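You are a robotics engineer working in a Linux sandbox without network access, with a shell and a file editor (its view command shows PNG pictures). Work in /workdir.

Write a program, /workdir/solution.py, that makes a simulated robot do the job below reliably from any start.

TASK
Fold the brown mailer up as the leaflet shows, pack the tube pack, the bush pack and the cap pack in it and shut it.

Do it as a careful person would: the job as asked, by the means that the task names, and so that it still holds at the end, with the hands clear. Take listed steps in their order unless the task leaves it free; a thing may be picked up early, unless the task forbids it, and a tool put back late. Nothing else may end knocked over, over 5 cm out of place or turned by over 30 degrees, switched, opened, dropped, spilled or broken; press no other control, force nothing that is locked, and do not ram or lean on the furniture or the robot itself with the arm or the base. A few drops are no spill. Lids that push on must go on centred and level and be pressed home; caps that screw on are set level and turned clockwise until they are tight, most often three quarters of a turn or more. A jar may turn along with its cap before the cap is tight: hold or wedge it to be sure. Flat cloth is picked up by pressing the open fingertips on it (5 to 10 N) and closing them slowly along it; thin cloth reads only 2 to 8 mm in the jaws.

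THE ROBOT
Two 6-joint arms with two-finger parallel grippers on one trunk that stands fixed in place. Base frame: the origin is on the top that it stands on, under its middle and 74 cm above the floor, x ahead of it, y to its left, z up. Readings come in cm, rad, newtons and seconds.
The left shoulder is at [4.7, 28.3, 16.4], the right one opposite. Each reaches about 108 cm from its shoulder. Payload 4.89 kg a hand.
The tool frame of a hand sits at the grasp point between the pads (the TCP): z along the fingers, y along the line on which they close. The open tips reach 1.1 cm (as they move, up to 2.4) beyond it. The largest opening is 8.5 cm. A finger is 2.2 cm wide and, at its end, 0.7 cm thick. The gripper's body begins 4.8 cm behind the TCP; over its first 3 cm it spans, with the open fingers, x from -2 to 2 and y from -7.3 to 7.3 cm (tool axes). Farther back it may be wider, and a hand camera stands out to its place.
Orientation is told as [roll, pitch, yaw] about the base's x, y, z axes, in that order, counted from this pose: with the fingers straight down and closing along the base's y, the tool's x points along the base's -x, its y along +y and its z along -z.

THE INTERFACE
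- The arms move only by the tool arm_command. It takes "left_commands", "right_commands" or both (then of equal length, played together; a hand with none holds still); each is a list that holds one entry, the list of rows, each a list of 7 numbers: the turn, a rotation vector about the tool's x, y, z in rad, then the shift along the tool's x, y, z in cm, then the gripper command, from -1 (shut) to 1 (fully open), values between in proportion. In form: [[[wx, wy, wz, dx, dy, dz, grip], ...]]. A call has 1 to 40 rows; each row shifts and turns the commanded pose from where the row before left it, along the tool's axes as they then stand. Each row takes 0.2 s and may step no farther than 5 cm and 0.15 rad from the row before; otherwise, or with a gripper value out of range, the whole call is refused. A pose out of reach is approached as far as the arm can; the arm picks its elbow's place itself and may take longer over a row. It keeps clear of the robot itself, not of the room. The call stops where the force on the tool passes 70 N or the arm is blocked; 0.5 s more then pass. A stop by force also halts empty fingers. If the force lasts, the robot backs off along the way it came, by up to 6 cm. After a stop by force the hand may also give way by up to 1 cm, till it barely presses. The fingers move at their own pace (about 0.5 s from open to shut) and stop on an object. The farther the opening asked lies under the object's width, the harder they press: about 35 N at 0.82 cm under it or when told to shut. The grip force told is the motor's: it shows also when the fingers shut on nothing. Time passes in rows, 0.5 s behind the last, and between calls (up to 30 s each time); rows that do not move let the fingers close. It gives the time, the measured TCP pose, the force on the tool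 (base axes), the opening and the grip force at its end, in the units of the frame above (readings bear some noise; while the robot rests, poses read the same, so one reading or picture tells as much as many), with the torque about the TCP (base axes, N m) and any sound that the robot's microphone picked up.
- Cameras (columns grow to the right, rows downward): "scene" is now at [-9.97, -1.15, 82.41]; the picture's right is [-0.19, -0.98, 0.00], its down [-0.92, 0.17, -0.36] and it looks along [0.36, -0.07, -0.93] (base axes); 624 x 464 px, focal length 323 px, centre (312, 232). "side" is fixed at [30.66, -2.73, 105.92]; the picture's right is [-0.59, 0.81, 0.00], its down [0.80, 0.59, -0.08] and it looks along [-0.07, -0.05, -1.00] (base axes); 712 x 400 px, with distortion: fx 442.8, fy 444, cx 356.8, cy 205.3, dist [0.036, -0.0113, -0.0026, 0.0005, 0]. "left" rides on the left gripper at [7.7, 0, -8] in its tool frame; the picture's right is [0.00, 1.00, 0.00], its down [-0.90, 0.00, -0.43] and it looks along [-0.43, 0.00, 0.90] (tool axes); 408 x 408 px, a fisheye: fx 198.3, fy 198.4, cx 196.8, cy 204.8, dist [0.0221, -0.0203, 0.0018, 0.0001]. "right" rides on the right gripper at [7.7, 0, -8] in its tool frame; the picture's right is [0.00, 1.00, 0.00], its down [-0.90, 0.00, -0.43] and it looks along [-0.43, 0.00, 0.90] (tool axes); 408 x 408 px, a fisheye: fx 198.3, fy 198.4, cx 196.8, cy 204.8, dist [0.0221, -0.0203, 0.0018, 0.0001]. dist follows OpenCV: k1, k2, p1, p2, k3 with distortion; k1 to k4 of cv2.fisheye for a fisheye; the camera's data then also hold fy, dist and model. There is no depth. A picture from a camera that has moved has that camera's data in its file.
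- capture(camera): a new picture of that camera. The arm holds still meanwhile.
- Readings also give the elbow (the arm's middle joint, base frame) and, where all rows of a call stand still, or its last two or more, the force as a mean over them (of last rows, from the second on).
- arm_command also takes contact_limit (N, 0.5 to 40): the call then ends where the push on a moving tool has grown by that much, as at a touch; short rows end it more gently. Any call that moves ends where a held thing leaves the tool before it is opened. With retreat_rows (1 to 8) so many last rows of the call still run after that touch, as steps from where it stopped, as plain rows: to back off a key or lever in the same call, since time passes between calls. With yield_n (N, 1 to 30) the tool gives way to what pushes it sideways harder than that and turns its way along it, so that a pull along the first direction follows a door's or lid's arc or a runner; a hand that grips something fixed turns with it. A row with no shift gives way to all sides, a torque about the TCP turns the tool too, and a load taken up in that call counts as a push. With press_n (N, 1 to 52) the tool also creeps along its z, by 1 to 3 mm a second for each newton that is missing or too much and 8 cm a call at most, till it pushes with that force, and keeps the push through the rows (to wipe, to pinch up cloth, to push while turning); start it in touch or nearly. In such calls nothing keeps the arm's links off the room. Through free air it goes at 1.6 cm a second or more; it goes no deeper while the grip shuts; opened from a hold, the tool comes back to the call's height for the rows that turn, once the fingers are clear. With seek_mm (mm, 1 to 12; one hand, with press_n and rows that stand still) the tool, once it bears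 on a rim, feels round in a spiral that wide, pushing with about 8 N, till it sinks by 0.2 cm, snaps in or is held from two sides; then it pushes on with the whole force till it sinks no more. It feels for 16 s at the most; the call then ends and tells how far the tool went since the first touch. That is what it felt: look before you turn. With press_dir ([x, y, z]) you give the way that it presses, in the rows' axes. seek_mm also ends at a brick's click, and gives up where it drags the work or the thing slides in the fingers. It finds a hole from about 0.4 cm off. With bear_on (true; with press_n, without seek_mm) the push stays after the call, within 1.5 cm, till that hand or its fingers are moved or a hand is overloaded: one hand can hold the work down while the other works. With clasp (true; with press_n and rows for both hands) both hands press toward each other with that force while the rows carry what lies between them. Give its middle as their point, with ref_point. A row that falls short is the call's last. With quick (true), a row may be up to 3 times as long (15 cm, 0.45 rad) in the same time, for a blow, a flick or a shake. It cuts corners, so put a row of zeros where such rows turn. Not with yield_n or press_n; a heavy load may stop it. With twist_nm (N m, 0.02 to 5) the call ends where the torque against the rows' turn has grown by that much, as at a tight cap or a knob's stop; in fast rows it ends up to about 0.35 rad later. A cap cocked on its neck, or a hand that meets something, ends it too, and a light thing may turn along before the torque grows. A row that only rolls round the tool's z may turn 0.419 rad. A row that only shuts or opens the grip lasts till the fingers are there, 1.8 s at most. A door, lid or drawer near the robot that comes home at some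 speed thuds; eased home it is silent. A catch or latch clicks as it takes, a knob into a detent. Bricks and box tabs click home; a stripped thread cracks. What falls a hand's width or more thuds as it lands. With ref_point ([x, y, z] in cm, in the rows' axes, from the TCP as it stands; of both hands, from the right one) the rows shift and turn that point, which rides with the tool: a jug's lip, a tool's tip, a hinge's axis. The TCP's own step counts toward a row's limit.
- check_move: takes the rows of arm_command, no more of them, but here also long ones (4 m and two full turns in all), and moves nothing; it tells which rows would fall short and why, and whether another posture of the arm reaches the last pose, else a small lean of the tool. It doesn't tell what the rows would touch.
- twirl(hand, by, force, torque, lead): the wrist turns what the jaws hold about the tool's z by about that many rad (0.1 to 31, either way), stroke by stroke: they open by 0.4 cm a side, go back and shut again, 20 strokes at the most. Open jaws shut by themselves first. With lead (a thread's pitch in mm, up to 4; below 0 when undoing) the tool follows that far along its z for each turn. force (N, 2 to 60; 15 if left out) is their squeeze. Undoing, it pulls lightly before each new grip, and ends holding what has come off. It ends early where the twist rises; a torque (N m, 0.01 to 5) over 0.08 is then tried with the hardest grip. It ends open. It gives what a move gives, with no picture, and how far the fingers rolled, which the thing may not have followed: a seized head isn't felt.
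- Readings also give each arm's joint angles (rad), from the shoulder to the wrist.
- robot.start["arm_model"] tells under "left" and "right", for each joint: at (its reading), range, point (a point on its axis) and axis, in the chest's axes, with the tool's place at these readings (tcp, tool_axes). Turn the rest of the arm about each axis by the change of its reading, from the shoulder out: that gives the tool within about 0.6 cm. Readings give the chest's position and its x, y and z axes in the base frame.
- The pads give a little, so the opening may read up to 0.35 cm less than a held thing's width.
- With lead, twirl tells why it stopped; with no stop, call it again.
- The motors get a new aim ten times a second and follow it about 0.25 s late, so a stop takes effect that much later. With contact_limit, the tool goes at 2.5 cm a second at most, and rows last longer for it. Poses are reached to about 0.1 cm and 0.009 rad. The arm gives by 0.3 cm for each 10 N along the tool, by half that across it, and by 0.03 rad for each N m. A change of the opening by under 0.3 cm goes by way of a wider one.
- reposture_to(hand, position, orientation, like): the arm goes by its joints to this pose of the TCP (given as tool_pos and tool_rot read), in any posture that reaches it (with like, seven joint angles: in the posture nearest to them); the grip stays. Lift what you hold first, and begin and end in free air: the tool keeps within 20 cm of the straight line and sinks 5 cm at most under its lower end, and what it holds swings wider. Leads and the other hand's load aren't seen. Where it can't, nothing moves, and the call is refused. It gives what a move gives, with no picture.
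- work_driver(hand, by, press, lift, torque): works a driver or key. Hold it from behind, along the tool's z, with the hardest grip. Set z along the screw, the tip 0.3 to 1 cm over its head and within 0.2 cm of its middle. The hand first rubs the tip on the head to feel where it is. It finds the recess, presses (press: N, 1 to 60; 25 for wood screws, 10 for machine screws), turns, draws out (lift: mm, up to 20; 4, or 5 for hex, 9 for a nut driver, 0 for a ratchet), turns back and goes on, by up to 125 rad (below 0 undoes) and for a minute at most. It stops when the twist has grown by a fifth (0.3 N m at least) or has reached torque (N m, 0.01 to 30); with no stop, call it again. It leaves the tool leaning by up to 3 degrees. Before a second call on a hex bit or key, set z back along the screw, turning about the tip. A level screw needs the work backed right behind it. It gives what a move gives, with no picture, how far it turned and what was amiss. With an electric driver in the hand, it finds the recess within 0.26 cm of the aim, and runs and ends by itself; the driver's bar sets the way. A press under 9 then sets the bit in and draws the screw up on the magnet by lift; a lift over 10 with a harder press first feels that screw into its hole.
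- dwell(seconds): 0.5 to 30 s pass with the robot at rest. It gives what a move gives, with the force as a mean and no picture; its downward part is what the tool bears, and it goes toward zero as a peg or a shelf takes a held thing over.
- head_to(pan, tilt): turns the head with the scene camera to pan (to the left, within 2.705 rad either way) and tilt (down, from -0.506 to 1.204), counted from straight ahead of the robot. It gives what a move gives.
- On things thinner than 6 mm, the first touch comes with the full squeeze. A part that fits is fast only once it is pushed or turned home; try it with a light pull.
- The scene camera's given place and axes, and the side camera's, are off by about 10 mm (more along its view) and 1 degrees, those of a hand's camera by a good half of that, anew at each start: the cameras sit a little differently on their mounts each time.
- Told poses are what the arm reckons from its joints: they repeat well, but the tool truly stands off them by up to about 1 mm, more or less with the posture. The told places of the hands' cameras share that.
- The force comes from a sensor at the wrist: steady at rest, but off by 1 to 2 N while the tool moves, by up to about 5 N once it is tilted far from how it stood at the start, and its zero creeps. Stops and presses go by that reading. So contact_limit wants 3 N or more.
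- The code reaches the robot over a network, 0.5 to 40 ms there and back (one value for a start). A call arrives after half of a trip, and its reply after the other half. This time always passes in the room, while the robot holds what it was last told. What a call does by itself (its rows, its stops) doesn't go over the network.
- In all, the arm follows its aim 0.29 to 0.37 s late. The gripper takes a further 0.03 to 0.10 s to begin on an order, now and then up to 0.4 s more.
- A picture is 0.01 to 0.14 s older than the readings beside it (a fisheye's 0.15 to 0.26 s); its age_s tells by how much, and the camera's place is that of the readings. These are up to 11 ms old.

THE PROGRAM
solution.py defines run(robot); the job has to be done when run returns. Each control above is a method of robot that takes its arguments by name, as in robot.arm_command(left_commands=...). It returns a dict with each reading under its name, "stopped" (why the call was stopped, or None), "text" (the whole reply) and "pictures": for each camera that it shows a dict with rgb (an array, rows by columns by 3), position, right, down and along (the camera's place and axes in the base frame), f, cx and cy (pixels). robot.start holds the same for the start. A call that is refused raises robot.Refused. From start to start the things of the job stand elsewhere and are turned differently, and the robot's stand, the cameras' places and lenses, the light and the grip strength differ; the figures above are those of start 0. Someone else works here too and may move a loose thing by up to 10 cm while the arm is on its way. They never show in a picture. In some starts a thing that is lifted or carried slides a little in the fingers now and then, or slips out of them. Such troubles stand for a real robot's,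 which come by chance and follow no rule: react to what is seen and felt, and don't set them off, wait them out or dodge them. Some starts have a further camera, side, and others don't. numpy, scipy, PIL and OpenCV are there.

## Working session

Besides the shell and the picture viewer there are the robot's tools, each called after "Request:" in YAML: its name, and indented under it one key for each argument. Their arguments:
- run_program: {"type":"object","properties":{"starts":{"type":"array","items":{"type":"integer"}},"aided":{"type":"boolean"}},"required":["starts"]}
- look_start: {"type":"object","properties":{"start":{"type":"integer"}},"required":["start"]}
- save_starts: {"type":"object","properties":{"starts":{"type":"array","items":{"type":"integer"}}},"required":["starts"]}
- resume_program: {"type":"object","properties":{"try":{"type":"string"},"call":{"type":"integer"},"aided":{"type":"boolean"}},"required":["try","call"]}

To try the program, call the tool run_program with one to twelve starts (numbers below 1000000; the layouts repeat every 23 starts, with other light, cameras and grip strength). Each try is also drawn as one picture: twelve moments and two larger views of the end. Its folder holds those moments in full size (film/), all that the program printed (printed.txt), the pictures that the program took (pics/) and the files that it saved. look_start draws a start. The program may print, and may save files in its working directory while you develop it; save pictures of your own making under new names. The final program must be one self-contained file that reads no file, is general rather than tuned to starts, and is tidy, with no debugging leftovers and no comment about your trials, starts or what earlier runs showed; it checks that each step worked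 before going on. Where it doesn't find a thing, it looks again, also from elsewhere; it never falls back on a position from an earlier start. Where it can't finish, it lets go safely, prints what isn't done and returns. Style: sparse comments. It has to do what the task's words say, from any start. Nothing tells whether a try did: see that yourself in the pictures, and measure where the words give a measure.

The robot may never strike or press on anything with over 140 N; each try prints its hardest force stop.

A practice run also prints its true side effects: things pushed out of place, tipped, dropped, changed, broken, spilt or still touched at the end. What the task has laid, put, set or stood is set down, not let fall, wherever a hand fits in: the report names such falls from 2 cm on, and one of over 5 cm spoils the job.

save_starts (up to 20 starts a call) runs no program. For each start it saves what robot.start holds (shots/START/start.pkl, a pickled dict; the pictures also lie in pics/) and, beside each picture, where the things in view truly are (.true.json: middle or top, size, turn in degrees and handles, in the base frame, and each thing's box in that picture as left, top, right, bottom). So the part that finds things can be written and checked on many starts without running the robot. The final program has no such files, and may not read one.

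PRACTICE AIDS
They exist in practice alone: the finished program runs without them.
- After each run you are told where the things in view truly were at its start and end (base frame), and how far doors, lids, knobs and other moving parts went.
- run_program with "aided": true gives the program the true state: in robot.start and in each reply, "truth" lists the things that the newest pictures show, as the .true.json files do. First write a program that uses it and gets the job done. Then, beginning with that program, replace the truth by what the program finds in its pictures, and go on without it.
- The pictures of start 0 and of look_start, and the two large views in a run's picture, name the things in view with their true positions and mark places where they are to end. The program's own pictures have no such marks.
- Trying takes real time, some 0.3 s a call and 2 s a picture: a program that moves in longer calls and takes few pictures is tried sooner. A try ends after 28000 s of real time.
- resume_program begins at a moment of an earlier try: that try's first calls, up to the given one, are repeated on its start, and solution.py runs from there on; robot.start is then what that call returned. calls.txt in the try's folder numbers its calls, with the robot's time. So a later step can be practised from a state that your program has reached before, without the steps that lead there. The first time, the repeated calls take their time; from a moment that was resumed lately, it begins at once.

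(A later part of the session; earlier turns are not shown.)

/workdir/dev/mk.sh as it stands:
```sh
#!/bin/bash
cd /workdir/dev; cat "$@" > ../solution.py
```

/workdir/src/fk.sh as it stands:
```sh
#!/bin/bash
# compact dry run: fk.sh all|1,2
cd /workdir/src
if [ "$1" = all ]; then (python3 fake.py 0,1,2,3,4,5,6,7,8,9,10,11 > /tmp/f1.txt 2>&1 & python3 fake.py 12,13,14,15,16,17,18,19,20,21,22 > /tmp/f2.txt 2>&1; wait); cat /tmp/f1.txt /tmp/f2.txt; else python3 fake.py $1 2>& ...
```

Request:
resume_program:
  try: "079_start1020"
  call: 351
  aided: true

```text
start 1020: the program ran to its end; ended at 781 s after 141 calls; force stops 0; side effects: none; picture: runs/089_start1020/film.png
truly, at the start (base frame, cm): brown mailer middle [19.0, 3.9, 0.2], turned 115.0 degrees; tube pack middle [22.8, -44.2, 0.9], turned 91.0 degrees; brown mailer inside top [18.6, 3.7, 0.3], turned 115.0 degrees; bush pack middle [26.5, 30.3, 0.9], turned -159.0 degrees; cap pack middle [14.6, 31.8, 0.9], turned 155.0 degrees; brown mailer left front ear middle [32.6, -3.6, 0.2], turned to -0.0 degrees (shut 90.0, open 0.0); brown mailer left inner wall middle [27.9, -14.8, 0.2], turned to 0.0 degrees (shut 90.0, open 0.0); brown mailer left wall top middle [26.4, -11.6, 0.2], turned to 0.0 degrees (shut 90.0, open 0.0); brown mailer left outer wall middle [24.8, -8.4, 0.2], turned to -0.0 degrees (shut 90.0, open 0.0); brown mailer front wall middle [27.2, 7.8, 0.2], turned to 0.0 degrees (shut 90.0, open 0.0)
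truly, at the end (base frame, cm): brown mailer middle [30.1, 0.1, 0.2], turned 88.0 degrees; tube pack middle [26.0, 0.2, 1.2], turned -92.0 degrees; brown mailer inside top [29.7, 0.1, 0.3], turned 88.0 degrees; bush pack middle [31.0, 4.5, 1.2], turned -91.0 degrees; cap pack middle [30.9, -3.9, 1.2], turned 89.0 degrees; brown mailer right wall top middle [30.4, 10.1, 6.7], turned to 84.3 degrees (shut 90.0, open 0.0); brown mailer lid middle [23.0, 0.4, 12.3], turned to 0.0 degrees (shut 90.0, open 0.0); brown mailer front wall middle [36.3, -0.1, 3.4], turned to 83.8 degrees (shut 90.0, open 0.0); brown mailer right front ear middle [34.1, 10.0, 3.5], turned to 89.5 degrees (shut 90.0, open 0.0); brown mailer right inner wall middle [30.4, 9.8, 3.5], turned to 95.0 degrees (shut 90.0, open 0.0); brown mailer right lid wing middle [23.4, 12.0, 12.4], turned to 0.2 degrees (shut 90.0, open 0.0); brown mailer right outer wall middle [30.5, 10.5, 3.4], turned to 89.5 degrees (shut 90.0, open 0.0); brown mailer tuck flap middle [22.2, 0.4, 20.9], turned to 1.1 degrees (shut 90.0, open 0.0); brown mailer right back ear middle [26.9, 10.3, 3.5], turned to 89.5 degrees (shut 90.0, open 0.0); brown mailer back wall middle [23.9, 0.4, 3.4], turned to 84.3 degrees (shut 90.0, open 0.0); brown mailer left wall top middle [29.7, -9.9, 6.7], turned to 87.8 degrees (shut 90.0, open 0.0)
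truly, parts that move: brown mailer left front ear turns from 90 (shut) to 0 (open) degrees: -0 at the start, -0 to 89.5 on the way, 89.5 at the end; brown mailer left inner wall turns from 90 (shut) to 0 (open) degrees: 0 at the start, 0 to 91.5 on the way, 91.5 at the end; brown mailer left wall top turns from 90 (shut) to 0 (open) degrees: 0 at the start, 0 to 88.6 on the way, 87.8 at the end; brown mailer left outer wall turns from 90 (shut) to 0 (open) degrees: -0 at the start, -0 to 89.5 on the way, 89.5 at the end; brown mailer front wall turns from 90 (shut) to 0 (open) degrees: 0 at the start, 0 to 84.2 on the way, 83.8 at the end; brown mailer right lid wing turns from 90 (shut) to 0 (open) degrees: 0.2 at the start, 0.2 to 0.2 on the way, 0.2 at the end; brown mailer left lid wing turns from 90 (shut) to 0 (open) degrees: 0.3 at the start, 0.3 to 0.3 on the way, 0.3 at the end; brown mailer right wall top turns from 90 (shut) to 0 (open) degrees: 84.3 at the start, 84.3 to 84.3 on the way, 84.3 at the end
```

```bash
cd /workdir; F='^#[0-9]+ [a-z_<>]+\+[0-9]+( [lr]( op[0-9.]+)?)+ *$'; grep -v -E "$F| look " runs/089_start1020/log.txt | cut -c1-150 | head -70
```

```text
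== pack cap try 0 #4 t=591
#6 inspect+3 l FR=84 BA=84   
   find tube 1 25.9,0.3,88 err 0.17,0.14,-0.5 z1.2
   find bush 1 30.6,4.5,90 err 0.02,-0.06,0.0 z1.2
   find cap 1 None None
   find cap 2 None None
   find cap 2 None None
   find cap 3 5.5,31.7,152 err 0.05,-0.25,0.5 z0.9
   plan cap 6,32,152 left c270 t45 a0 goal[25.0, 33.0, 270.0] r0 [0, 0] gate[2.0, 26.0] 3.0s
   CHECK left hand would fall short: row 9, 10, 11, 12, 13, 14, 15 (row 9: the arm would meet the robot's body; short by 2.1 cm and 0.0 rad; another p
   plan cap 6,32,152 None 0.3s
   find cap 4 5.4,32.0,156 err -0.05,0.10,5.0 z0.9
   STOP stopped in row 9 (left hand): the force on the tool changed by as much as was asked; the c
#36 slide+21 l F0,-2,7   
== pack cap try 1 #43 t=644
   find tube 6 25.8,0.2,88 err 0.14,0.01,-0.5 z1.2
   find bush 6 30.6,4.6,90 err -0.01,-0.04,0.0 z1.2
   find cap 6 None None
   find cap 7 None None
   find cap 7 None None
   find cap 8 6.1,27.9,156 err -0.00,-0.10,0.0 z0.9
   plan cap 6,28,156 left c90 t-30 a0 goal[25.0, 36.0, 270.0] r0 [0, 0] gate[4.0, 23.0] 1.3s
   find cap 9 5.7,28.0,156 err -0.35,-0.05,0.0 z0.9
   STUCK the cap pack is not in the jaws
== pack cap try 2 #81 t=696
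   find tube 11 25.8,0.2,88 err 0.13,0.02,-0.5 z1.2
   find bush 11 30.6,4.6,90 err -0.02,-0.03,0.0 z1.2
   find cap 11 None None
   find cap 12 17.7,33.1,46 err 0.10,0.00,-0.5 z0.9
   plan cap 18,33,46 left c270 t-30 a0 goal[25.0, 36.0, 90.0] r0 [0, 0] gate[21.0, 30.0] 1.4s
   find cap 13 17.5,32.9,48 err -0.10,-0.20,1.0 z0.9
   STOP stopped in row 6 (left hand): the force on the tool changed by as much as was asked; the c
   find cap 14 24.9,35.9,90 err -0.10,-0.20,0.0 z0.9
== pack cap try 3 #119 t=744
   plan cap 25,36,90 right c0 t15 a0 goal[30.7, -4.1, 269.2] r0 [0, 1] gate[33.0, 24.0] 0.4s
#122 carry+7 r e-0.1,0.1,0.2   
   find cap 16 25.2,36.1,90 err 0.25,0.00,0.0 z0.9
   STOP stopped in row 15 (right hand): the force on the tool changed by as much as was asked; the
#135 release+2 r @30.1,0.1,88   
   find tube 17 25.8,0.2,87 err -0.15,0.04,-1.0 z1.2
   find bush 17 30.9,4.6,88 err -0.10,0.09,-0.5 z1.2
   find cap 17 30.7,-4.0,88 err -0.15,-0.06,-0.5 z1.2
real 241
```

```bash
cd /workdir; F='^#[0-9]+ [a-z_<>]+\+[0-9]+( [lr]( op[0-9.]+)?)+ *$'; for s in 1026 1028 1045; do echo "--- $s"; grep -v -E "$F| look |MARGIN|STOP" runs/080_start$s/log.txt | grep -B4 -A5 -E "STUCK|slide\+1[0-9]" | cut -c1-130 | head -42; done
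```

```text
--- 1026
   find bush 32 30.9,4.0,90 err 0.16,-0.08,0.0 z1.2
== pack the cap pack try 0 #278 t=492
   plan cap 9,24,128 left c0 t30 a0 goal[31.8, 36.0, 90.0] r0 [0, 0] gate[12.0, 20.0] 0.7s
   find cap 33 9.1,24.5,128 err 0.10,0.05,0.5 z0.9
   STUCK the cap pack is not in the jaws
== pack the cap pack try 1 #297 t=520
   find tube 35 26.0,-0.2,90 err 0.17,-0.08,0.0 z1.2
   find bush 35 30.9,4.0,90 err 0.17,-0.08,0.0 z1.2
   find cap 35 None None
   find cap 36 9.3,24.6,128 err 0.20,0.05,0.5 z0.9
--- 1028
   find cap 1 8.9,15.9,87 err -0.20,-0.25,1.0 z0.9
== move the bush pack aside try 0 #11 t=11
   plan bush 23,17,21 right c0 t0 a0 goal[31.8, 34.5, -90.0] r0 [0, 1] gate[23.0, 17.0] 0.8s
   find bush 2 22.9,16.6,21 err -0.05,-0.10,1.0 z0.9
   STUCK a finger has landed on the bush pack
== move the bush pack aside try 1 #26 t=43
   find bush 4 25.0,10.8,24 err -0.00,-0.10,2.0 z0.9
   plan bush 25,11,24 right c0 t0 a0 goal[31.8, 34.5, -90.0] r0 [0, 1] gate[25.0, 11.0] 1.7s
   find bush 5 24.9,10.9,22 err -0.10,-0.05,0.5 z0.9
   STUCK the bush pack is not in the jaws
== move the bush pack aside try 2 #52 t=84
   find bush 7 28.3,22.5,147 err -0.05,-0.25,1.0 z0.9
   plan bush 28,22,147 right c0 t0 a0 goal[31.8, 34.5, 90.0] r0 [0, 1] gate[28.0, 22.0] 0.3s
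   find bush 8 28.5,22.5,147 err 0.15,-0.20,1.0 z0.9
#74 lower+4 r F-1,-2,6 op4.20   
--- 1045
   find tube 27 25.5,-0.1,88 err 0.04,-0.07,-1.5 z1.2
== pack the bush pack try 0 #238 t=429
   plan bush 21,31,-6 left c0 t-15 a0 goal[30.4, 4.4, -90.1] r0 [0, 0] gate[24.0, 31.0] 0.9s
   find bush 28 21.0,31.2,174 err 0.20,-0.10,0.0 z0.9
   STUCK the bush pack is not in the jaws
== pack the bush pack try 1 #257 t=461
   find tube 30 25.7,-0.0,90 err 0.16,-0.02,0.0 z1.2
   find bush 30 None None
   find bush 31 26.2,27.4,132 err 0.15,-0.15,0.0 z0.9
   plan bush 26,27,132 left c0 t15 a0 goal[30.4, 4.3, 270.1] r0 [0, 0] gate[28.0, 25.0] 0.4s
   find bush 32 26.0,27.6,132 err -0.10,0.05,0.0 z0.9
   STUCK a finger has landed on the bush pack
== pack the bush pack try 2 #285 t=493
   find tube 34 25.7,-0.0,90 err 0.18,-0.00,0.0 z1.2
   find bush 34 None None
   find bush 35 25.9,20.8,124 err 0.15,-0.05,0.5 z0.9
   plan bush 26,21,124 left c270 t0 a0 goal[31.8, 24.0, 270.0] r0 [0, 0] gate[26.0, 21.0] 1.2s
```

```bash
cd /workdir/src; ls; wc -l core.py see.py view.py job.py; cat mk.sh; cat job.py
```

```text
brief.sh
core.py
core_073.py.bak
core_080.py.bak
dev.py
fake.py
fk.sh
job.py
job_053.py.bak
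job_055.py.bak
job_060.py.bak
job_065.py.bak
job_068.py.bak
job_073.py.bak
job_080.py.bak
last.sh
mk.sh
res.sh
see.py
sum.sh
view.py
view_053.py.bak
view_065.py.bak
view_073.py.bak
x1.py
x10.py
x11.py
x12.py
x2.py
x3.py
x4.py
x5.py
x6.py
x7.py
x8.py
x9.py
  274 core.py
   87 see.py
  252 view.py
 1059 job.py
 1672 total
#!/bin/bash
cd /workdir/src; cat core.py see.py view.py job.py "$@" > ../solution.py


# ---------------------------------------------------------------- the job

WORK, MIDWAY, NEAR = 29.5, 23, 17.5
PARKS = np.array([(38, 30, 30), (58, 30, 40), (50, 54, 36), (34, 78, 36), (8, 86, 36)], float)
GATES = np.array([(33, 24), (38, 38), (20, 21)], float)
SLOTS = {'tube': (0, -0.3), 'bush': (4.3, -1.1), 'cap': (4.3, -1.1)}


def hand(m):
    """Side m = 1 of the mailer belongs to the left hand, m = -1 to the right."""
    return 'left' if m > 0 else 'right'


def land(pose):
    """The last of the way down to the hard table top, slowly."""
    return [shifted(pose, d * UP) for d in (0.3, 0.22, 0.15, 0.1, 0.05, 0)]


def placed(state):
    return state['x'], state['y'], state['yaw']


def slid(pack, az, d):
    return {**pack, 'x': pack['x'] + d * cs(az)[0], 'y': pack['y'] + d * cs(az)[1]}


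def elbow_room(x, y, *_):
    """Distance from the robot's feet."""
    return min(np.hypot(x - 6, abs(y) - 42), np.hypot(x, y))


Touch = namedtuple('Touch', 'az spot on_top aside lean cam')
Grip = namedtuple('Grip', 'cost cam tilt along width fits_box')


def grips(name):
    """Ways to hold a pack: the side that the camera is over, the wrist's tilt away from it, the place along the pack."""
    length, width, _ = PACKS[name]
    kinds = [(0, 0, width), (180, 0, width)]
    if length > 7.5:
        kinds += [(cam, along, width) for cam in (0, 180) for along in (-4, 4)]
    else:
        kinds += [(90, 0, length), (270, 0, length)]
    return sorted(Grip(0.01 * abs(tilt) + 0.2 * (i > 1), cam, tilt, along, held, abs(tilt) < 20 and held == width)
                  for tilt in (0, 15, -15, 30, -30, 45) for i, (cam, along, held) in enumerate(kinds))


def outline(name, pack):
    shape = box(*PACKS[name])
    return shape.place(pack, shape.rim, shape.owner)


def park_pose(h, i=0):
    return PARKS[i] * (1, SIDE[h], 1), DOWN, 1


def way_out(h, pose, around):
    """From a pose to the nearest park, straight up or else by a gate: the room left, that park and the way."""
    options, (x, y, z) = [], pose[0]
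    for gate in ((x, y), *GATES * (1, np.sign(y))):
        i = int(np.linalg.norm(PARKS[:, :2] * (1, SIDE[h]) - gate, axis=1).argmin())
        way = [pose, (A(*gate, z), *pose[1:]), (A(*gate, max(z, 30)), *pose[1:]), park_pose(h, i)]
        options.append((min(path_margin(h, way, around, -3), 1.5), i, way))
        if options[-1][0] >= min(1.5, margin(h, pose, around) - 0.1):
            break
    return max(options, key=lambda o: o[0])


class Folder:
    """The folding moves. Poses are given in the mailer's frame, mirrored for m = -1."""

    def __init__(self, robot):
        self.robot, self.bot = robot, Bot(robot)
        self.eyes = Eyes(robot, self.bot)
        self.state, self.holds, self.clicks = {}, {}, {1: 0, -1: 0}
        self.retry, self.looked, self.home = 0, None, False

    def at(self, u, v, z, cam, az=0, lean=0, pitch=0, gap=0, m=1, where=None):
        """Fingertips at a point, the hand's camera towards cam, its wrist leaning towards az and pitched to the front."""
        if m < 0:
            u, cam, az = -u, 180 - cam, 180 - az
        x, y, yaw = where or placed(self.state)
        M, (c, s) = rot(UP, yaw), cs(az)
        R = M @ rot((-s, c, 0), lean) @ rot(X, pitch) @ rot(UP, cam + 180) @ DOWN
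        return by_tips(A(x, y, 0) + M @ A(u, v, z), R, gap)

    def angle(self, crease):
        return self.state.get(crease, 0)

    def swung(self, pose, v, z, angle):
        """A pose turned forward about a line along the mailer."""
        x, y, yaw = placed(self.state)
        M = rot(UP, yaw)
        pivot, Q = A(x, y, 0) + M @ A(0, v, z), rot(M @ X, angle)
        return pivot + Q @ (pose[0] - pivot), Q @ pose[1], pose[2]

    def look(self, *unsure, least=0):
        """Bring the mailer's state up to date, unless it is hidden or has moved under least; gives how far it has moved."""
        if self.looked is self.bot.last and not unsure:
            return 0
        self.views, before = self.eyes.views(), A(*placed(self.state))
        match, state = track_mailer(self.views, self.state, unsure)
        if not unsure and overlap(self.views, self.state)[1] < (400 if match < 0.7 else 150):
            return 0
        if match < 0.55:
            raise Stuck('the mailer is not seen as expected')
        moved = np.abs(wrap(A(*placed(state)) - before) * (1, 1, 0.3)).max()
        if moved < least:
            return 0
        self.state, self.looked = state, self.bot.last
        return moved

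    def approach(self, plan, z):
        """Take the hands to the poses that plan() gives, again if the mailer is no longer where it was."""
        for _ in range(3):
            self.bot.move({h: self.bot.over(h, pose, z) for h, pose in plan().items()})
            moved = self.look()
            if moved < 1:
                return
            if moved > 2.5:
                break
        raise Stuck('the mailer has moved')

    def raised(self):
        """Balls on the parts of the mailer that stand up from the table."""
        P = MAILER.place(self.state, MAILER.fill[:, :3], MAILER.fill[:, 3].astype(int)) if self.state else []
        return [(p, p, 0.9) for p in P if p[2] > 2]

    def park(self, left=0, right=0):
        """Hands go from park to park in the order of the list. One that is at the mailer leaves it straight up."""
        ways, cmd, raised = {}, self.bot.cmd, self.raised()
        for h, i in (('left', left), ('right', right)):
            apart = raised and gaps(hand_capsules(*cmd[h]), raised).min() > 4
            _, j, way = way_out(h, cmd[h], keep_off(other(h), cmd[other(h)]) + (raised if apart else []))
            ways[h] = way[1:] + [park_pose(h, k) for k in range(i, j, 1 if j > i else -1)][::-1]
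        self.bot.move(ways)

    def free(self, *hands):
        for h in hands:
            if h in self.holds:
                self.holds.pop(h)()

    def withdraw(self, h):
        """Open the jaws a little and draw them back, as far as the arm has room for it."""
        p, R, _ = self.bot.pose(h)
        poses = [(p - back * R[:, 2], R, jaws(self.bot.opening(h) + 2.2)) for back in (8, 6, 4, 2, 0)]
        least = min(-0.3, margin(h, poses[-1]))
        self.bot.go(h, [poses[-1]] * 2 + [next(pose for pose in poses if margin(h, pose) >= least)], step=3)

    def off_centre(self):
        x, y, yaw = placed(self.state)
        return not -1.2 < x - WORK < 2.8 or abs(y) > 2 or abs(wrap(yaw - 90)) > 7

    # ---- lifting a flat panel by its edge

    def edge(self, hinge, out, r, m=1):
        """Poses of a finger's flat side on a panel's edge, by the panel's angle and the push in cm."""
        def pose(a, push, z=0.0):
            c, s = cs(a)
            u, v = A(*hinge) + A(*cs(out)) * (r * c + 1.1 - push + 0.2 * s)
            return self.at(u, v, z + (r - 0.008 * a) * s, out, m=m)
        return pose

    def lift(self, h, edge, stiff=True):
        bot, force = self.bot, 14 + 3 * self.retry
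        bot.go(h, [edge(0, 2.2, 1)])
        bot.go(h, [edge(0, 2.2, 0.05)] * 2, step=0.3)
        z = self.ground = bot.pose(h)[0][2] - tip_len(-1) - 0.34
        push, outward = force / 30, unit(edge(0, 0)[0] - edge(0, 1)[0])
        bot.go(h, [edge(0, 2.2, 0.7), edge(0, -0.8, 0.7)])
        bot.go(h, land(edge(0, -0.8, z)) + [edge(0, push, z)] * 2, step=0.12)
        for _ in range(4 if stiff else 0):
            felt = bot.force(h) @ outward
            if felt > 0.8 * force:
                break
            push += (force - felt) / 30 if felt > 3 else 0.45
            bot.go(h, [edge(0, push, z)] * 2, step=0.12)
        bot.go(h, [edge(a, push + 0.002 * a, z) for a in (*np.arange(1.5, 16, 2), *range(18, 89, 5))])
        if bot.force(h)[2] > 10:  # The edge has slipped under the fingertips.
            bot.go(h, [shifted(bot.cmd[h], UP * (bot.force(h)[2] / 30 + 0.2))] * 2, step=0.3)

    def raise_flat(self, choices):
        """Pin the blank with one hand and lift a panel with the other. A choice is (crease, edge, pin point, pin camera)."""
        bot, plan = self.bot, {}

        def option(w, choice, lean):
            crease, edge, point, cam = choice
            pin = lambda z: self.at(*point, z, cam, *lean)
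            room = [margin(w, edge(*x), capsules(other(w), pin(0))) for x in ((0, -1), (88, 0))] + [margin(other(w), pin(0))]
            return min(*room, 4) + 0.1 * np.minimum(room, 4).sum(), w, crease, edge, pin

        def hover():
            leans = [(0, 0)] + [(az, 12) for az in (20, 160, 90, 270)]
            _, *plan['best'] = max((option(*o) for o in product(SIDE, choices, leans)), key=lambda o: o[0])
            w, _, edge, pin = plan['best']
            return {other(w): pin(2), w: edge(0, 2.2, 2)}

        self.approach(hover, 14)
        w, crease, edge, pin = plan['best']
        bot.go(other(w), [pin(1), pin(-1), pin(-1)], step=0.3)
        self.lift(w, edge)
        bot.move({w: [edge(88, -3), edge(88, -7.5), edge(88, -7.5, 6)], other(w): [pin(-1), pin(-1), pin(12)]}, step=3)
        self.state[crease] = 42

    # ---- moving the mailer by a raised panel

    def handle(self, hinge, out, cam):
        """Poses of the jaws round an upright panel, by the distance beyond its crease and the TCP's height."""
        def pose(d=0, z=3.6, gap=0, where=None):
            return self.at(*(A(*hinge) + d * A(*cs(out))), z - tip_len(jaws(gap)), cam, gap=gap, where=where)
        return pose

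    def grab(self, h, G, idle=0):
        bot = self.bot
        self.approach(lambda: {h: G(2.4, 9.5, 8.5), other(h): park_pose(other(h), idle)}, max(13, self.summit()[2] + 4))
        bot.go(h, [G(2.4, 3.2, 8.5)], step=3)
        bot.go(h, [G(2.1, 3.2, 5.5), G(1.1, 3.3, 3), G(0, 3.5), G(0, 3.5), G()], step=0.6)
        self.check_pinch(h)

    def check_pinch(self, h):
        if self.bot.opening(h) < 0.12:
            raise Stuck('the jaws hold no card')

    def drag(self, h, G, *places):
        self.bot.go(h, [G(where=where) for where in places], step=1.5, turn=0.06)
        self.state.update(zip(('x', 'y', 'yaw'), places[-1]))
        self.check_pinch(h)

    def drop_handle(self, h, G):
        self.bot.go(h, [G(1.6, 3.4, 5.5), G(2.4, 3.2, 8.5), G(2.4, 3.2, 8.5), G(2.4, 10, 8.5)], step=2)

    def summit(self):
        """The mailer's highest point, in its own frame."""
        P = MAILER.place({**self.state, 'x': 0, 'y': 0, 'yaw': 0}, MAILER.rim, MAILER.owner)
        return P[P[:, 2].argmax()]

    def front_handle(self, m):
        return self.handle((5 * m, -5.9), 270, 90 - 90 * m)

    def front_side(self):
        """The side whose hand takes the front wall most easily."""
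        return max((1, -1), key=lambda m: margin(hand(m), self.front_handle(m)(2.4, 3.2, 8.5)))

    def square_way(self, x):
        now = placed(self.state)
        return (max(now[0], min(x, 32)), *now[1:]), (x, 0, 90)

    def centre(self):
        if not self.off_centre():
            return
        if self.clicks[1]:
            return self.square_up(WORK)
        m = self.front_side()
        G = self.front_handle(m)
        self.free(*SIDE)
        self.grab(hand(m), G)
        self.drag(hand(m), G, *self.square_way(WORK + (1.3 if self.angle('front') < 70 else 0)))
        self.drop_handle(hand(m), G)
        self.look()

    # ---- turning a blank that lies with its lid away from the robot

    def turn_way(self, m):
        """Places of the blank while side flap m goes round by the front."""
        yaw = self.state['yaw']
        sweep = (90 - yaw) % 360 - (360 if m < 0 else 0)
        turns = np.linspace((yaw, 4 * m), (yaw + sweep, 0), 18)
        return [(17 + 8.7 * cs(a)[1], aside - 8.7 * cs(a)[0], a) for a, aside in turns]

    def raise_handle(self):
        def reach(m):
            return max(min(margin(h, self.at(u, 0, 0, 0, m=m)) for u in (17.5, 25)) for h in SIDE)

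        m = max((1, -1), key=reach)
        self.raise_flat([(('inner', m), self.edge((16.83, v), 0, 6.87, m), (m * u, v), cam)
                         for v, u, cam in product((0, -1.3, 1.3), (8, 4, 0, -4), (0, 90, 180, 270))])

    def turn_round(self):
        m = max((1, -1), key=lambda m: self.angle(('inner', m)))
        way, options = self.turn_way(m), []
        for h, cam in product(SIDE, (90, 270)):
            G = self.handle((17.51 * m, 0), 90 - 90 * m, cam)
            poses = [G(2.4, 3.2, 8.5)] + [G(where=where) for where in way]
            options.append((path_margin(h, poses, keep_off(other(h), park_pose(other(h), 1))), h, G))
        _, h, G = max(options, key=lambda o: o[0])
        self.grab(h, G, 1)
        self.drag(h, G, *self.turn_way(m))
        self.drop_handle(h, G)
        self.look()
        press = lambda u, z: self.at(u, 0, z, 90, m=m)
        self.bot.go(h, [press(19.5, 9), press(19.5, 4), press(22, 1.5), press(22.5, 0.2), press(22.5, 0.2)], step=1)
        self.bot.wait(6)
        self.bot.go(h, [press(22.5, 10)])
        self.state['inner', m] = 10
        self.park()

    # ---- front and back walls

    def raise_front(self):
        self.raise_flat([('front', self.edge((u, -5.9), 270, 6.5), (u, v), cam)
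                         for u, v, cam in product((-6, -3.5, 3.5, 6), (2, 4.3), (0, 180))])

    def raise_back(self):
        """Crease the back wall by pinning it down and swinging the base over it."""
        m = self.front_side()
        bot, w, h, G = self.bot, hand(m), hand(-m), self.front_handle(m)
        self.grab(w, G)
        self.drag(w, G, *self.square_way(36.5))
        pin = lambda z, v=11.3: self.at(5, v, z, 90, 80, 32, m=-m)
        bot.go(h, bot.over(h, pin(1.2), 14 + self.angle('back') / 3))
        bot.go(h, [pin(-0.1)] * 2, step=0.3)

        def swing(a):
            lean, (c, s) = np.interp(a, [70, 140], [0, 30]), cs(a)
            return self.at(5, 5.9 - 11.8 * c + 1.15 * cs(lean)[1], 0.15 + 11.8 * s + 1.15 * cs(lean)[0], 0, 90, lean, m=m)

        bot.go(w, [swing(a) for a in range(0, 121, 5)])
        bot.go(h, [pin(2, 13), self.at(13, 19, 5, 90, 80, 25, m=-m), self.at(15, 19, 18, 90, m=-m),
                   self.at(26, 4, 24, 90, m=-m)], step=3)
        bot.go(w, [swing(a) for a in range(125, 141, 5)])
        bot.wait(5)
        bot.go(w, [swing(a) for a in range(140, -1, -5)])
        self.state['back'] = 66
        self.drag(w, G, (WORK + 1.3, 0, 90))
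        self.drop_handle(w, G)
        self.state.update(x=WORK, front=46)

    def pin_flap(self, m):
        """Pin the flat side flap m with two fingertips; the other hand waits over the other side."""
< truncated lines 376-810 >
...       self.park(**parks)
            way = self.carry_way(pack, goal, grip, route)
            if self.bot.reaches(h, [*way_in, self.grasp(pack, grip, 7), *way[::2], self.grasp(goal, grip, 5)]):
                self.tried[name].append((dict(pack), (h, grip)))
                return plan[:-1]
            refused.append((h, grip))
        return None

    def fingertip(self, pack, touch, d, up=0, gap=0):
        """The lower edge of the leaning fingertips, d along a slide. They come down on a pack's top at a slant."""
        towards = touch.az + touch.aside
        where = slid(slid(pack, touch.az, d), towards, 0.7 * up * touch.on_top - 0.6)
        x, y, _ = rot(UP, pack['yaw']) @ A(*touch.spot, 0) + placed(where)
        z = up + (2.2 if touch.on_top else 1.1)
        return self.at(0, 0, z, towards + touch.cam, towards, touch.lean, gap=gap, where=(x, y, 0))

    def pulls(self, name):
        """Directions in which a pack is free to slide and the spots to draw it by, the most promising first."""
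        pack, half, tried, found = self.packs[name], A(*PACKS[name][:2]) / 2, self.tried_here(name), []
        taken = self.taken(name, MAILER.place(self.state, MAILER.rim, MAILER.owner))
        for a, rim in [(a, None) for a in range(0, 360, 90)] + list(product(np.arange(0, 360, 22.5), (1, 0.55))):
            az, ahead = pack['yaw'] + a, A(*cs(a))
            if rim:
                corners = [np.clip(side * half, rim - half - 0.7 * ahead.clip(-1, 0), half - rim - 0.7 * ahead.clip(0, 1))
                           for side in product((1, -1), repeat=2)]
                spot = max(corners, key=lambda c: elbow_room(*rot(UP, pack['yaw']) @ A(*c, 0) + placed(pack)))
            else:
                spot = -ahead * (half + 1.9)
            x, y, _ = placed(slid(pack, az, 8))
            on_table = min(0, pack['x']) < x < max(32, pack['x']) and abs(y) < max(52, abs(pack['y']) + 1)
            way = (2, 5, 8) if rim else (-np.hypot(*spot), 2, 5, 8)
            if on_table and all(taken(slid(pack, az, d)) > min(0.7, taken(pack) - 0.1) for d in way):
                worth = min(elbow_room(x, y), 24) + 0.25 * min(x, 16) + 6 * (rim or 1.5) - 4 * tried.count(int(az // 40))
                found.append((worth, az, tuple(spot), bool(rim)))
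        return [pull[1:] for pull in sorted(found, reverse=True)]

    def plan_slide(self, name, az, spot, on_top):
        pack, around = self.packs[name], self.obstacles(name)
        styles = product((52, 40, 20), (0, 25, -25, 50, -50, 80, -80)) if on_top else product((40, 20), (0,))
        for (lean, aside), cam, idle, h in product(styles, (180, 0), (0, 1, 3, 4), SIDE):
            touch, near = Touch(az, spot, on_top, aside, lean, cam), around + keep_off(other(h), park_pose(other(h), idle))
            way = [self.fingertip(pack, touch, *stop) for stop in ((0, 2), (0, 0), (8, 0), (8, 3))]
            if margin(h, way[1], near) > 0:
                x, y, _ = placed(slid(pack, az + aside, 4 + np.abs(cs(az + aside - pack['yaw'])) @ PACKS[name][:2] / 2))
                hover = self.at(0, 0, 8.7, az + aside + cam, az + aside, lean, gap=8.5, where=(x, y, 0))
                if path_margin(h, [hover, hover, *way, hover], near, -0.3) > -0.3:
                    entry, start, way_in = way_out(h, hover, near)
                    if entry > -0.3:
                        return h, touch, way_in[::-1], {h: start, other(h): idle}
        return None

    def slide(self, name):
        """Move a pack that no grip can take, with a fingertip behind it or else on its top."""
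        bot, pulls = self.bot, [] if self.packs[name]['z'] else self.pulls(name)
        shut = lambda: bot.go(h, [(*bot.cmd[h][:2], -1)] * 3)
        tip = lambda *x: self.fingertip(self.packs[name], touch, *x)
        for h, touch, way_in, parks in filter(None, (self.plan_slide(name, *pull) for pull in pulls)):
            self.park(**parks)
            shut()  # The robot checks a way with the jaws as they stand.
            if bot.reaches(h, [*way_in, tip(0, 2), *map(tip, (0, 1, 2, 4, 8))]):
                break
        else:
            raise Stuck('the %s pack is out of reach' % name)
        self.tried[name].append((dict(self.packs[name]), int(touch.az // 40)))
        bot.go(h, way_in)
        if not self.find_again(name, h):
            raise Stuck('the %s pack is not seen where it was' % name)
        shut()
        bot.go(h, [tip(0, 2)] * 2, step=2)
        bot.go(h, [tip(0)], step=0.3, contact_limit=5)
        for _ in range(4 * touch.on_top):
            if bot.force(h)[2] < 5:
                bot.go(h, [shifted(bot.cmd[h], -0.25 * UP)] * 2)
        bot.go(h, [shifted(bot.cmd[h], 8 * A(*cs(touch.az), 0))], step=0.5)
        bot.go(h, [tip(7.5, 3), (*way_in[-1][:2], -1)], step=2)
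        self.packs[name] = None
        self.park()

    def carry(self, name, goals):
        bot = self.bot
        self.free(*SIDE)
        plan = self.checked_plan(name, goals)
        if not plan:
            return self.slide(name)
        h, grip, goal, route, way_in = plan
        bot.go(h, way_in)
        if not self.find_again(name, h):
            raise Stuck('the %s pack is not seen where it was' % name)
        pack, width = self.packs[name], grip.width
        gap = width + (1.2 if pack['z'] else 2.6)
        way = self.carry_way(pack, goal, grip, route)

        def put_back():
            i = min(range(len(way)), key=lambda i: np.linalg.norm(way[i][0] - bot.cmd[h][0]))
            bot.go(h, way[i::-1], step=2.5, turn=0.1)
            self.lower(h, self.grasp(pack, grip, width - 1.2))
            self.release(h, width)

        bot.go(h, [self.grasp(pack, grip, gap, back) for back in (8, 8, 2.5)], step=3)
        bot.go(h, [self.grasp(pack, grip, gap)], step=0.5, contact_limit=10)
        self.packs[name] = None
        if bot.cmd[h][0][2] > self.grasp(pack, grip, gap)[0][2] + 0.7:
            raise Stuck('a finger has landed on the %s pack' % name)
        bot.go(h, [(*bot.cmd[h][:2], jaws(width + more)) for more in (0.5, -0.3, -1.2, -1.2, -1.2)])
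        self.holds[h] = put_back
        for part in filter(None, (way[:1], way[1:-3], way[-3:])):
            bot.go(h, part, step=2.5, turn=0.1)
            if bot.opening(h) < width - 0.8:
                del self.holds[h]
                raise Stuck('the %s pack is not in the jaws' % name)
        if self.lower(h, self.grasp(goal, grip, width - 1.2)) > 1.9:
            raise Stuck('something is in the way of the %s pack' % name)
        del self.holds[h]
        self.release(h, width)
        self.packs[name] = goal
        if goal['z']:
            self.inspect(h)
        else:
            self.find_again(name, h)
            self.park()

    def lower(self, h, pose):
        """Down to a pose or to the first touch; gives the height that is left."""
        bot = self.bot
        bot.go(h, [shifted(pose, UP * min(7, bot.cmd[h][0][2] - pose[0][2]))], step=1.5)
        bot.go(h, [shifted(pose, -0.25 * UP)], step=0.5, contact_limit=7)
        return bot.cmd[h][0][2] - pose[0][2]

    def release(self, h, width):
        p, R, _ = self.bot.cmd[h]
        self.bot.go(h, [(p + z * UP, R, jaws(width + 0.6)) for z in (0.1, 0.1, 0.1, 3)], step=1)
        self.bot.go(h, [shifted(self.bot.cmd[h], 7 * UP)], step=2.5)

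    def own_view(self, h):
        return [v for v in self.views if v.name == h]

    def swept(self):
        """Points of the table over which the blank and the hands are still to pass."""
        if self.clicks[-1]:
            return grid(WORK, 0, 12, 17, 1)
        places = [placed(self.state)]
        if abs(wrap(places[0][2] - 90)) > 60:
            places += self.turn_way(1) + self.turn_way(-1)[::-1] + [(25.7, 0, 90)]
        places += [(max(places[-1][0], 32), *places[-1][1:]), (36.5, 0, 90), (WORK - 4, 0, 90)]
        points = [grid(WORK + 1, 0, 5, 27.5, 1)]
        for a, b in zip(np.array(places), np.array(places[1:])):
            for f in np.linspace(0, 1, 7):
                where = a + f * A(*(b - a)[:2], wrap(b[2] - a[2]))
                points.append(MAILER.place(dict(zip(('x', 'y', 'yaw'), where)), MAILER.rim[::2], MAILER.owner[::2]))
        return np.vstack(points)

    def taken(self, name, points):
        """Gives the distance of a pack at any place from these points and from the other packs."""
        others = [outline(n, p) for n, p in self.packs.items() if n != name and p]
        tree = cKDTree(np.vstack([points] + others)[:, :2])
        return lambda place: tree.query(outline(name, place)[:, :2])[0].min()

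    def spots(self, name):
        """Free places beside the work at which a hand reaches a pack easily."""
        taken, side = self.taken(name, self.swept()), np.sign(self.packs[name]['y'])
        rows = (31.8, 25) if self.clicks[-1] else (31.8, 25, 18, 12)
        spots = [dict(x=x, y=y * m, z=0, yaw=90) for x, m in product(rows, (side, -side))
                 for y in np.arange(24, min(52 - PACKS[name][0] / 2, x + 22), 1.5)]
        return [s for s in spots if taken(s) > 2.8][::2]

    def clear_away(self, name):
        if not self.packs[name]:
            self.seek(name)
        if not self.out_of_way(name):
            self.carry(name, self.spots(name))

    def out_of_way(self, name):
        if not self.packs[name]:
            return False
        now, least = (cKDTree(P[:, :2]).query(outline(name, self.packs[name])[:, :2])[0].min()
                      for P in (MAILER.place(self.state, MAILER.rim, MAILER.owner), self.swept()))
        return least > np.clip(now - 0.2, 0.6, 1.2)

    def slots(self, name):
        """The places on the mailer's floor that are farthest from the packs in it."""
        u, v = SLOTS[name]
        places = [self.at(m * u, v, 0, 0)[0] for m in (1, -1)]
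        places = [dict(x=x, y=y, z=0.3, yaw=self.state['yaw']) for x, y, _ in places]
        others = [A(*placed(self.packs[n])[:2]) for n in ('bush', 'cap') if n != name and self.inside(n)]
        return [max(places, key=lambda p: np.linalg.norm(placed(p)[:2] - others[0]))] if others else places[:1 + (u > 0)]

    def inspect(self, h):
        """Look into the mailer from above for the packs that are not known to lie outside."""
        names = [name for name in PACKS if self.inside(name) or not self.packs[name]]
        self.bot.go(h, self.bot.over(h, self.at(-4, -3, 13, 0, gap=8.5, m=SIDE[h]), 14))
        self.look()
        for name in names:
            self.packs[name] = find_pack(name, self.own_view(h), {**self.state, 'z': 0.3}, 4.9, 7.7)

    def pack(self, name):
        self.centre()
        if not self.packs[name]:
            self.free(*SIDE)
            self.park()
            self.inspect('left')
        if not self.packs[name]:
            self.seek(name)
        if not self.packed(name):
            self.carry(name, self.slots(name) + ([] if self.inside(name) else self.spots(name)))

    def leaves_room(self, name):
        return self.inside('bush') or not self.inside(name) or self.local(name)[:, 1].mean() > 3

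    def push_back(self, name):
        """Slide a pack along the floor to the back wall."""
        bot = self.bot
        h = min(SIDE, key=lambda h: abs(bot.cmd[h][0][1]))
        edge = self.local(name)
        tips = lambda v, z, pitch=0: self.at(edge[:, 0].mean(), v, z, 270, pitch=pitch, gap=4)
        first = max(edge[:, 1].min() - 1.7, -4.4)
        bot.go(h, bot.over(h, tips(first, 9), 14) + [tips(first, 4)], step=3)
        bot.go(h, [tips(first, 0.8)], step=0.5, contact_limit=7)
        last = 4.75 - PACKS[name][1]
        bot.go(h, [tips(last, 0.9, 16), tips(last - 1, 0.9, 14)], step=0.5)
        bot.go(h, [tips(-2, 11, 8)], step=3)
        self.inspect(h)

    # ---- the sequence

    def back_off(self):
        """Let go of everything and take the hands clear."""
        bot = self.bot
        for h in sorted(SIDE, key=lambda h: (h in self.holds, -bot.cmd[h][0][2])):
            if h in self.holds:
                self.free(h)
            elif bot.cmd[h][0][2] < 28:
                self.withdraw(h)
        self.park()

    def step(self, words, action, done, *unsure):
        """Do something until a look shows that it is done."""
        self.todo, why = words, None
        for attempt in range(8):
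            self.retry = min(attempt, 4)
            try:
                if why:
                    self.back_off()
                    self.look(*unsure)
                why = None
                if not done():
                    action()
                    self.look(*unsure)
                if done():
                    return
            except Stuck as trouble:
                why = trouble
        raise Stuck(why or 'it did not hold')

    def fold(self, words, action, crease, least, most, *args):
        self.step(words, lambda: action(*args), lambda: least < self.angle(crease) < most, crease)

    def run(self):
        self.survey()
        for name in PACKS:
            self.step('move the %s pack aside' % name, lambda: self.clear_away(name), lambda: self.out_of_way(name))
        faces_away = lambda: abs(wrap(self.state['yaw'] - 90)) < 60
        flaps = ('inner', 1), ('inner', -1)
        self.step('lift a flap', self.raise_handle, lambda: faces_away() or max(map(self.angle, flaps)) > 20, *flaps)
        self.step('turn the blank round', self.turn_round, faces_away)
        self.fold('raise the front wall', self.raise_front, 'front', 20, 110)
        self.fold('raise the back wall', self.raise_back, 'back', 45, 110)
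        self.fold('set the front wall upright', self.set_front, 'front', 70, 102)
        for m in (-1, 1):
            self.fold('turn in a back ear', self.back_ear, ('back ear', m), 55, 130, m)
            self.fold('turn in a front ear', self.front_ear, ('front ear', m), 60, 130, m)
        for m in (1, -1):
            self.fold('crease an inner wall', self.crease_inner, ('inner', m), 55, 130, m)
            self.fold('raise a side wall', self.crease_outer, ('outer', m), 30, 130, m)
            self.step('roll a side wall over the ears', lambda: self.roll(m), lambda: self.clicks[m])
        for name in (*PACKS, *PACKS):
            self.step('pack the %s pack' % name, lambda: self.pack(name), lambda: self.packed(name))
            self.step('push the tube pack to the back', lambda: self.push_back('tube'), lambda: self.leaves_room('tube'))
        wings = ('wing', 1), ('wing', -1)
        self.step('fold the tuck flap', self.fold_tuck, lambda: self.angle('tuck') > 30)
        is_shut = lambda: self.home and self.angle('lid') > 80
        self.step('fold the wings in and shut the lid', self.shut, is_shut, 'lid', *wings)
        self.park()


def run(robot):
    job = Job(robot)
    try:
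        job.run()
    except (Stuck, robot.Refused) as trouble:
        print('Not done: %s (%s), nor the steps after it.' % (job.todo, trouble))
        try:
            job.back_off()
        except (Stuck, robot.Refused):
            print('The hands could not be taken fully clear.')
```

```bash
cd /workdir/src; ./mk.sh dev.py x1.py; timeout 500 ./fk.sh all 2>&1 | tail -30; ./mk.sh; wc ../solution.py; awk 'length>126' ../solution.py; python3 -m pyflakes ../solution.py 2>&1 | head
```

```text
 | 0: t=544 | 1: lift+7 right -0.3; t=500 | 2: t=539 | 3: t=519 | 4: t=521 | 5: t=563 | 6: t=531 | 7: t=533 | 8: t=569 | 9: t=619 | 10: t=554 | 11: t=549 | 12: t=516 | 13: t=510 | 14: plan tube 20,-38,-66 None 0.6s; TypeError: 'NoneType' object is not iterable; t=320 | 15: t=515 | 16: t=555 | 17: t=505 | 18: t=609 | 19: t=516 | 20: t=603 | 21: t=520 | 22: t=531 | 
 1672 10980 81675 ../solution.py
python3.13: No module named pyflakes
```

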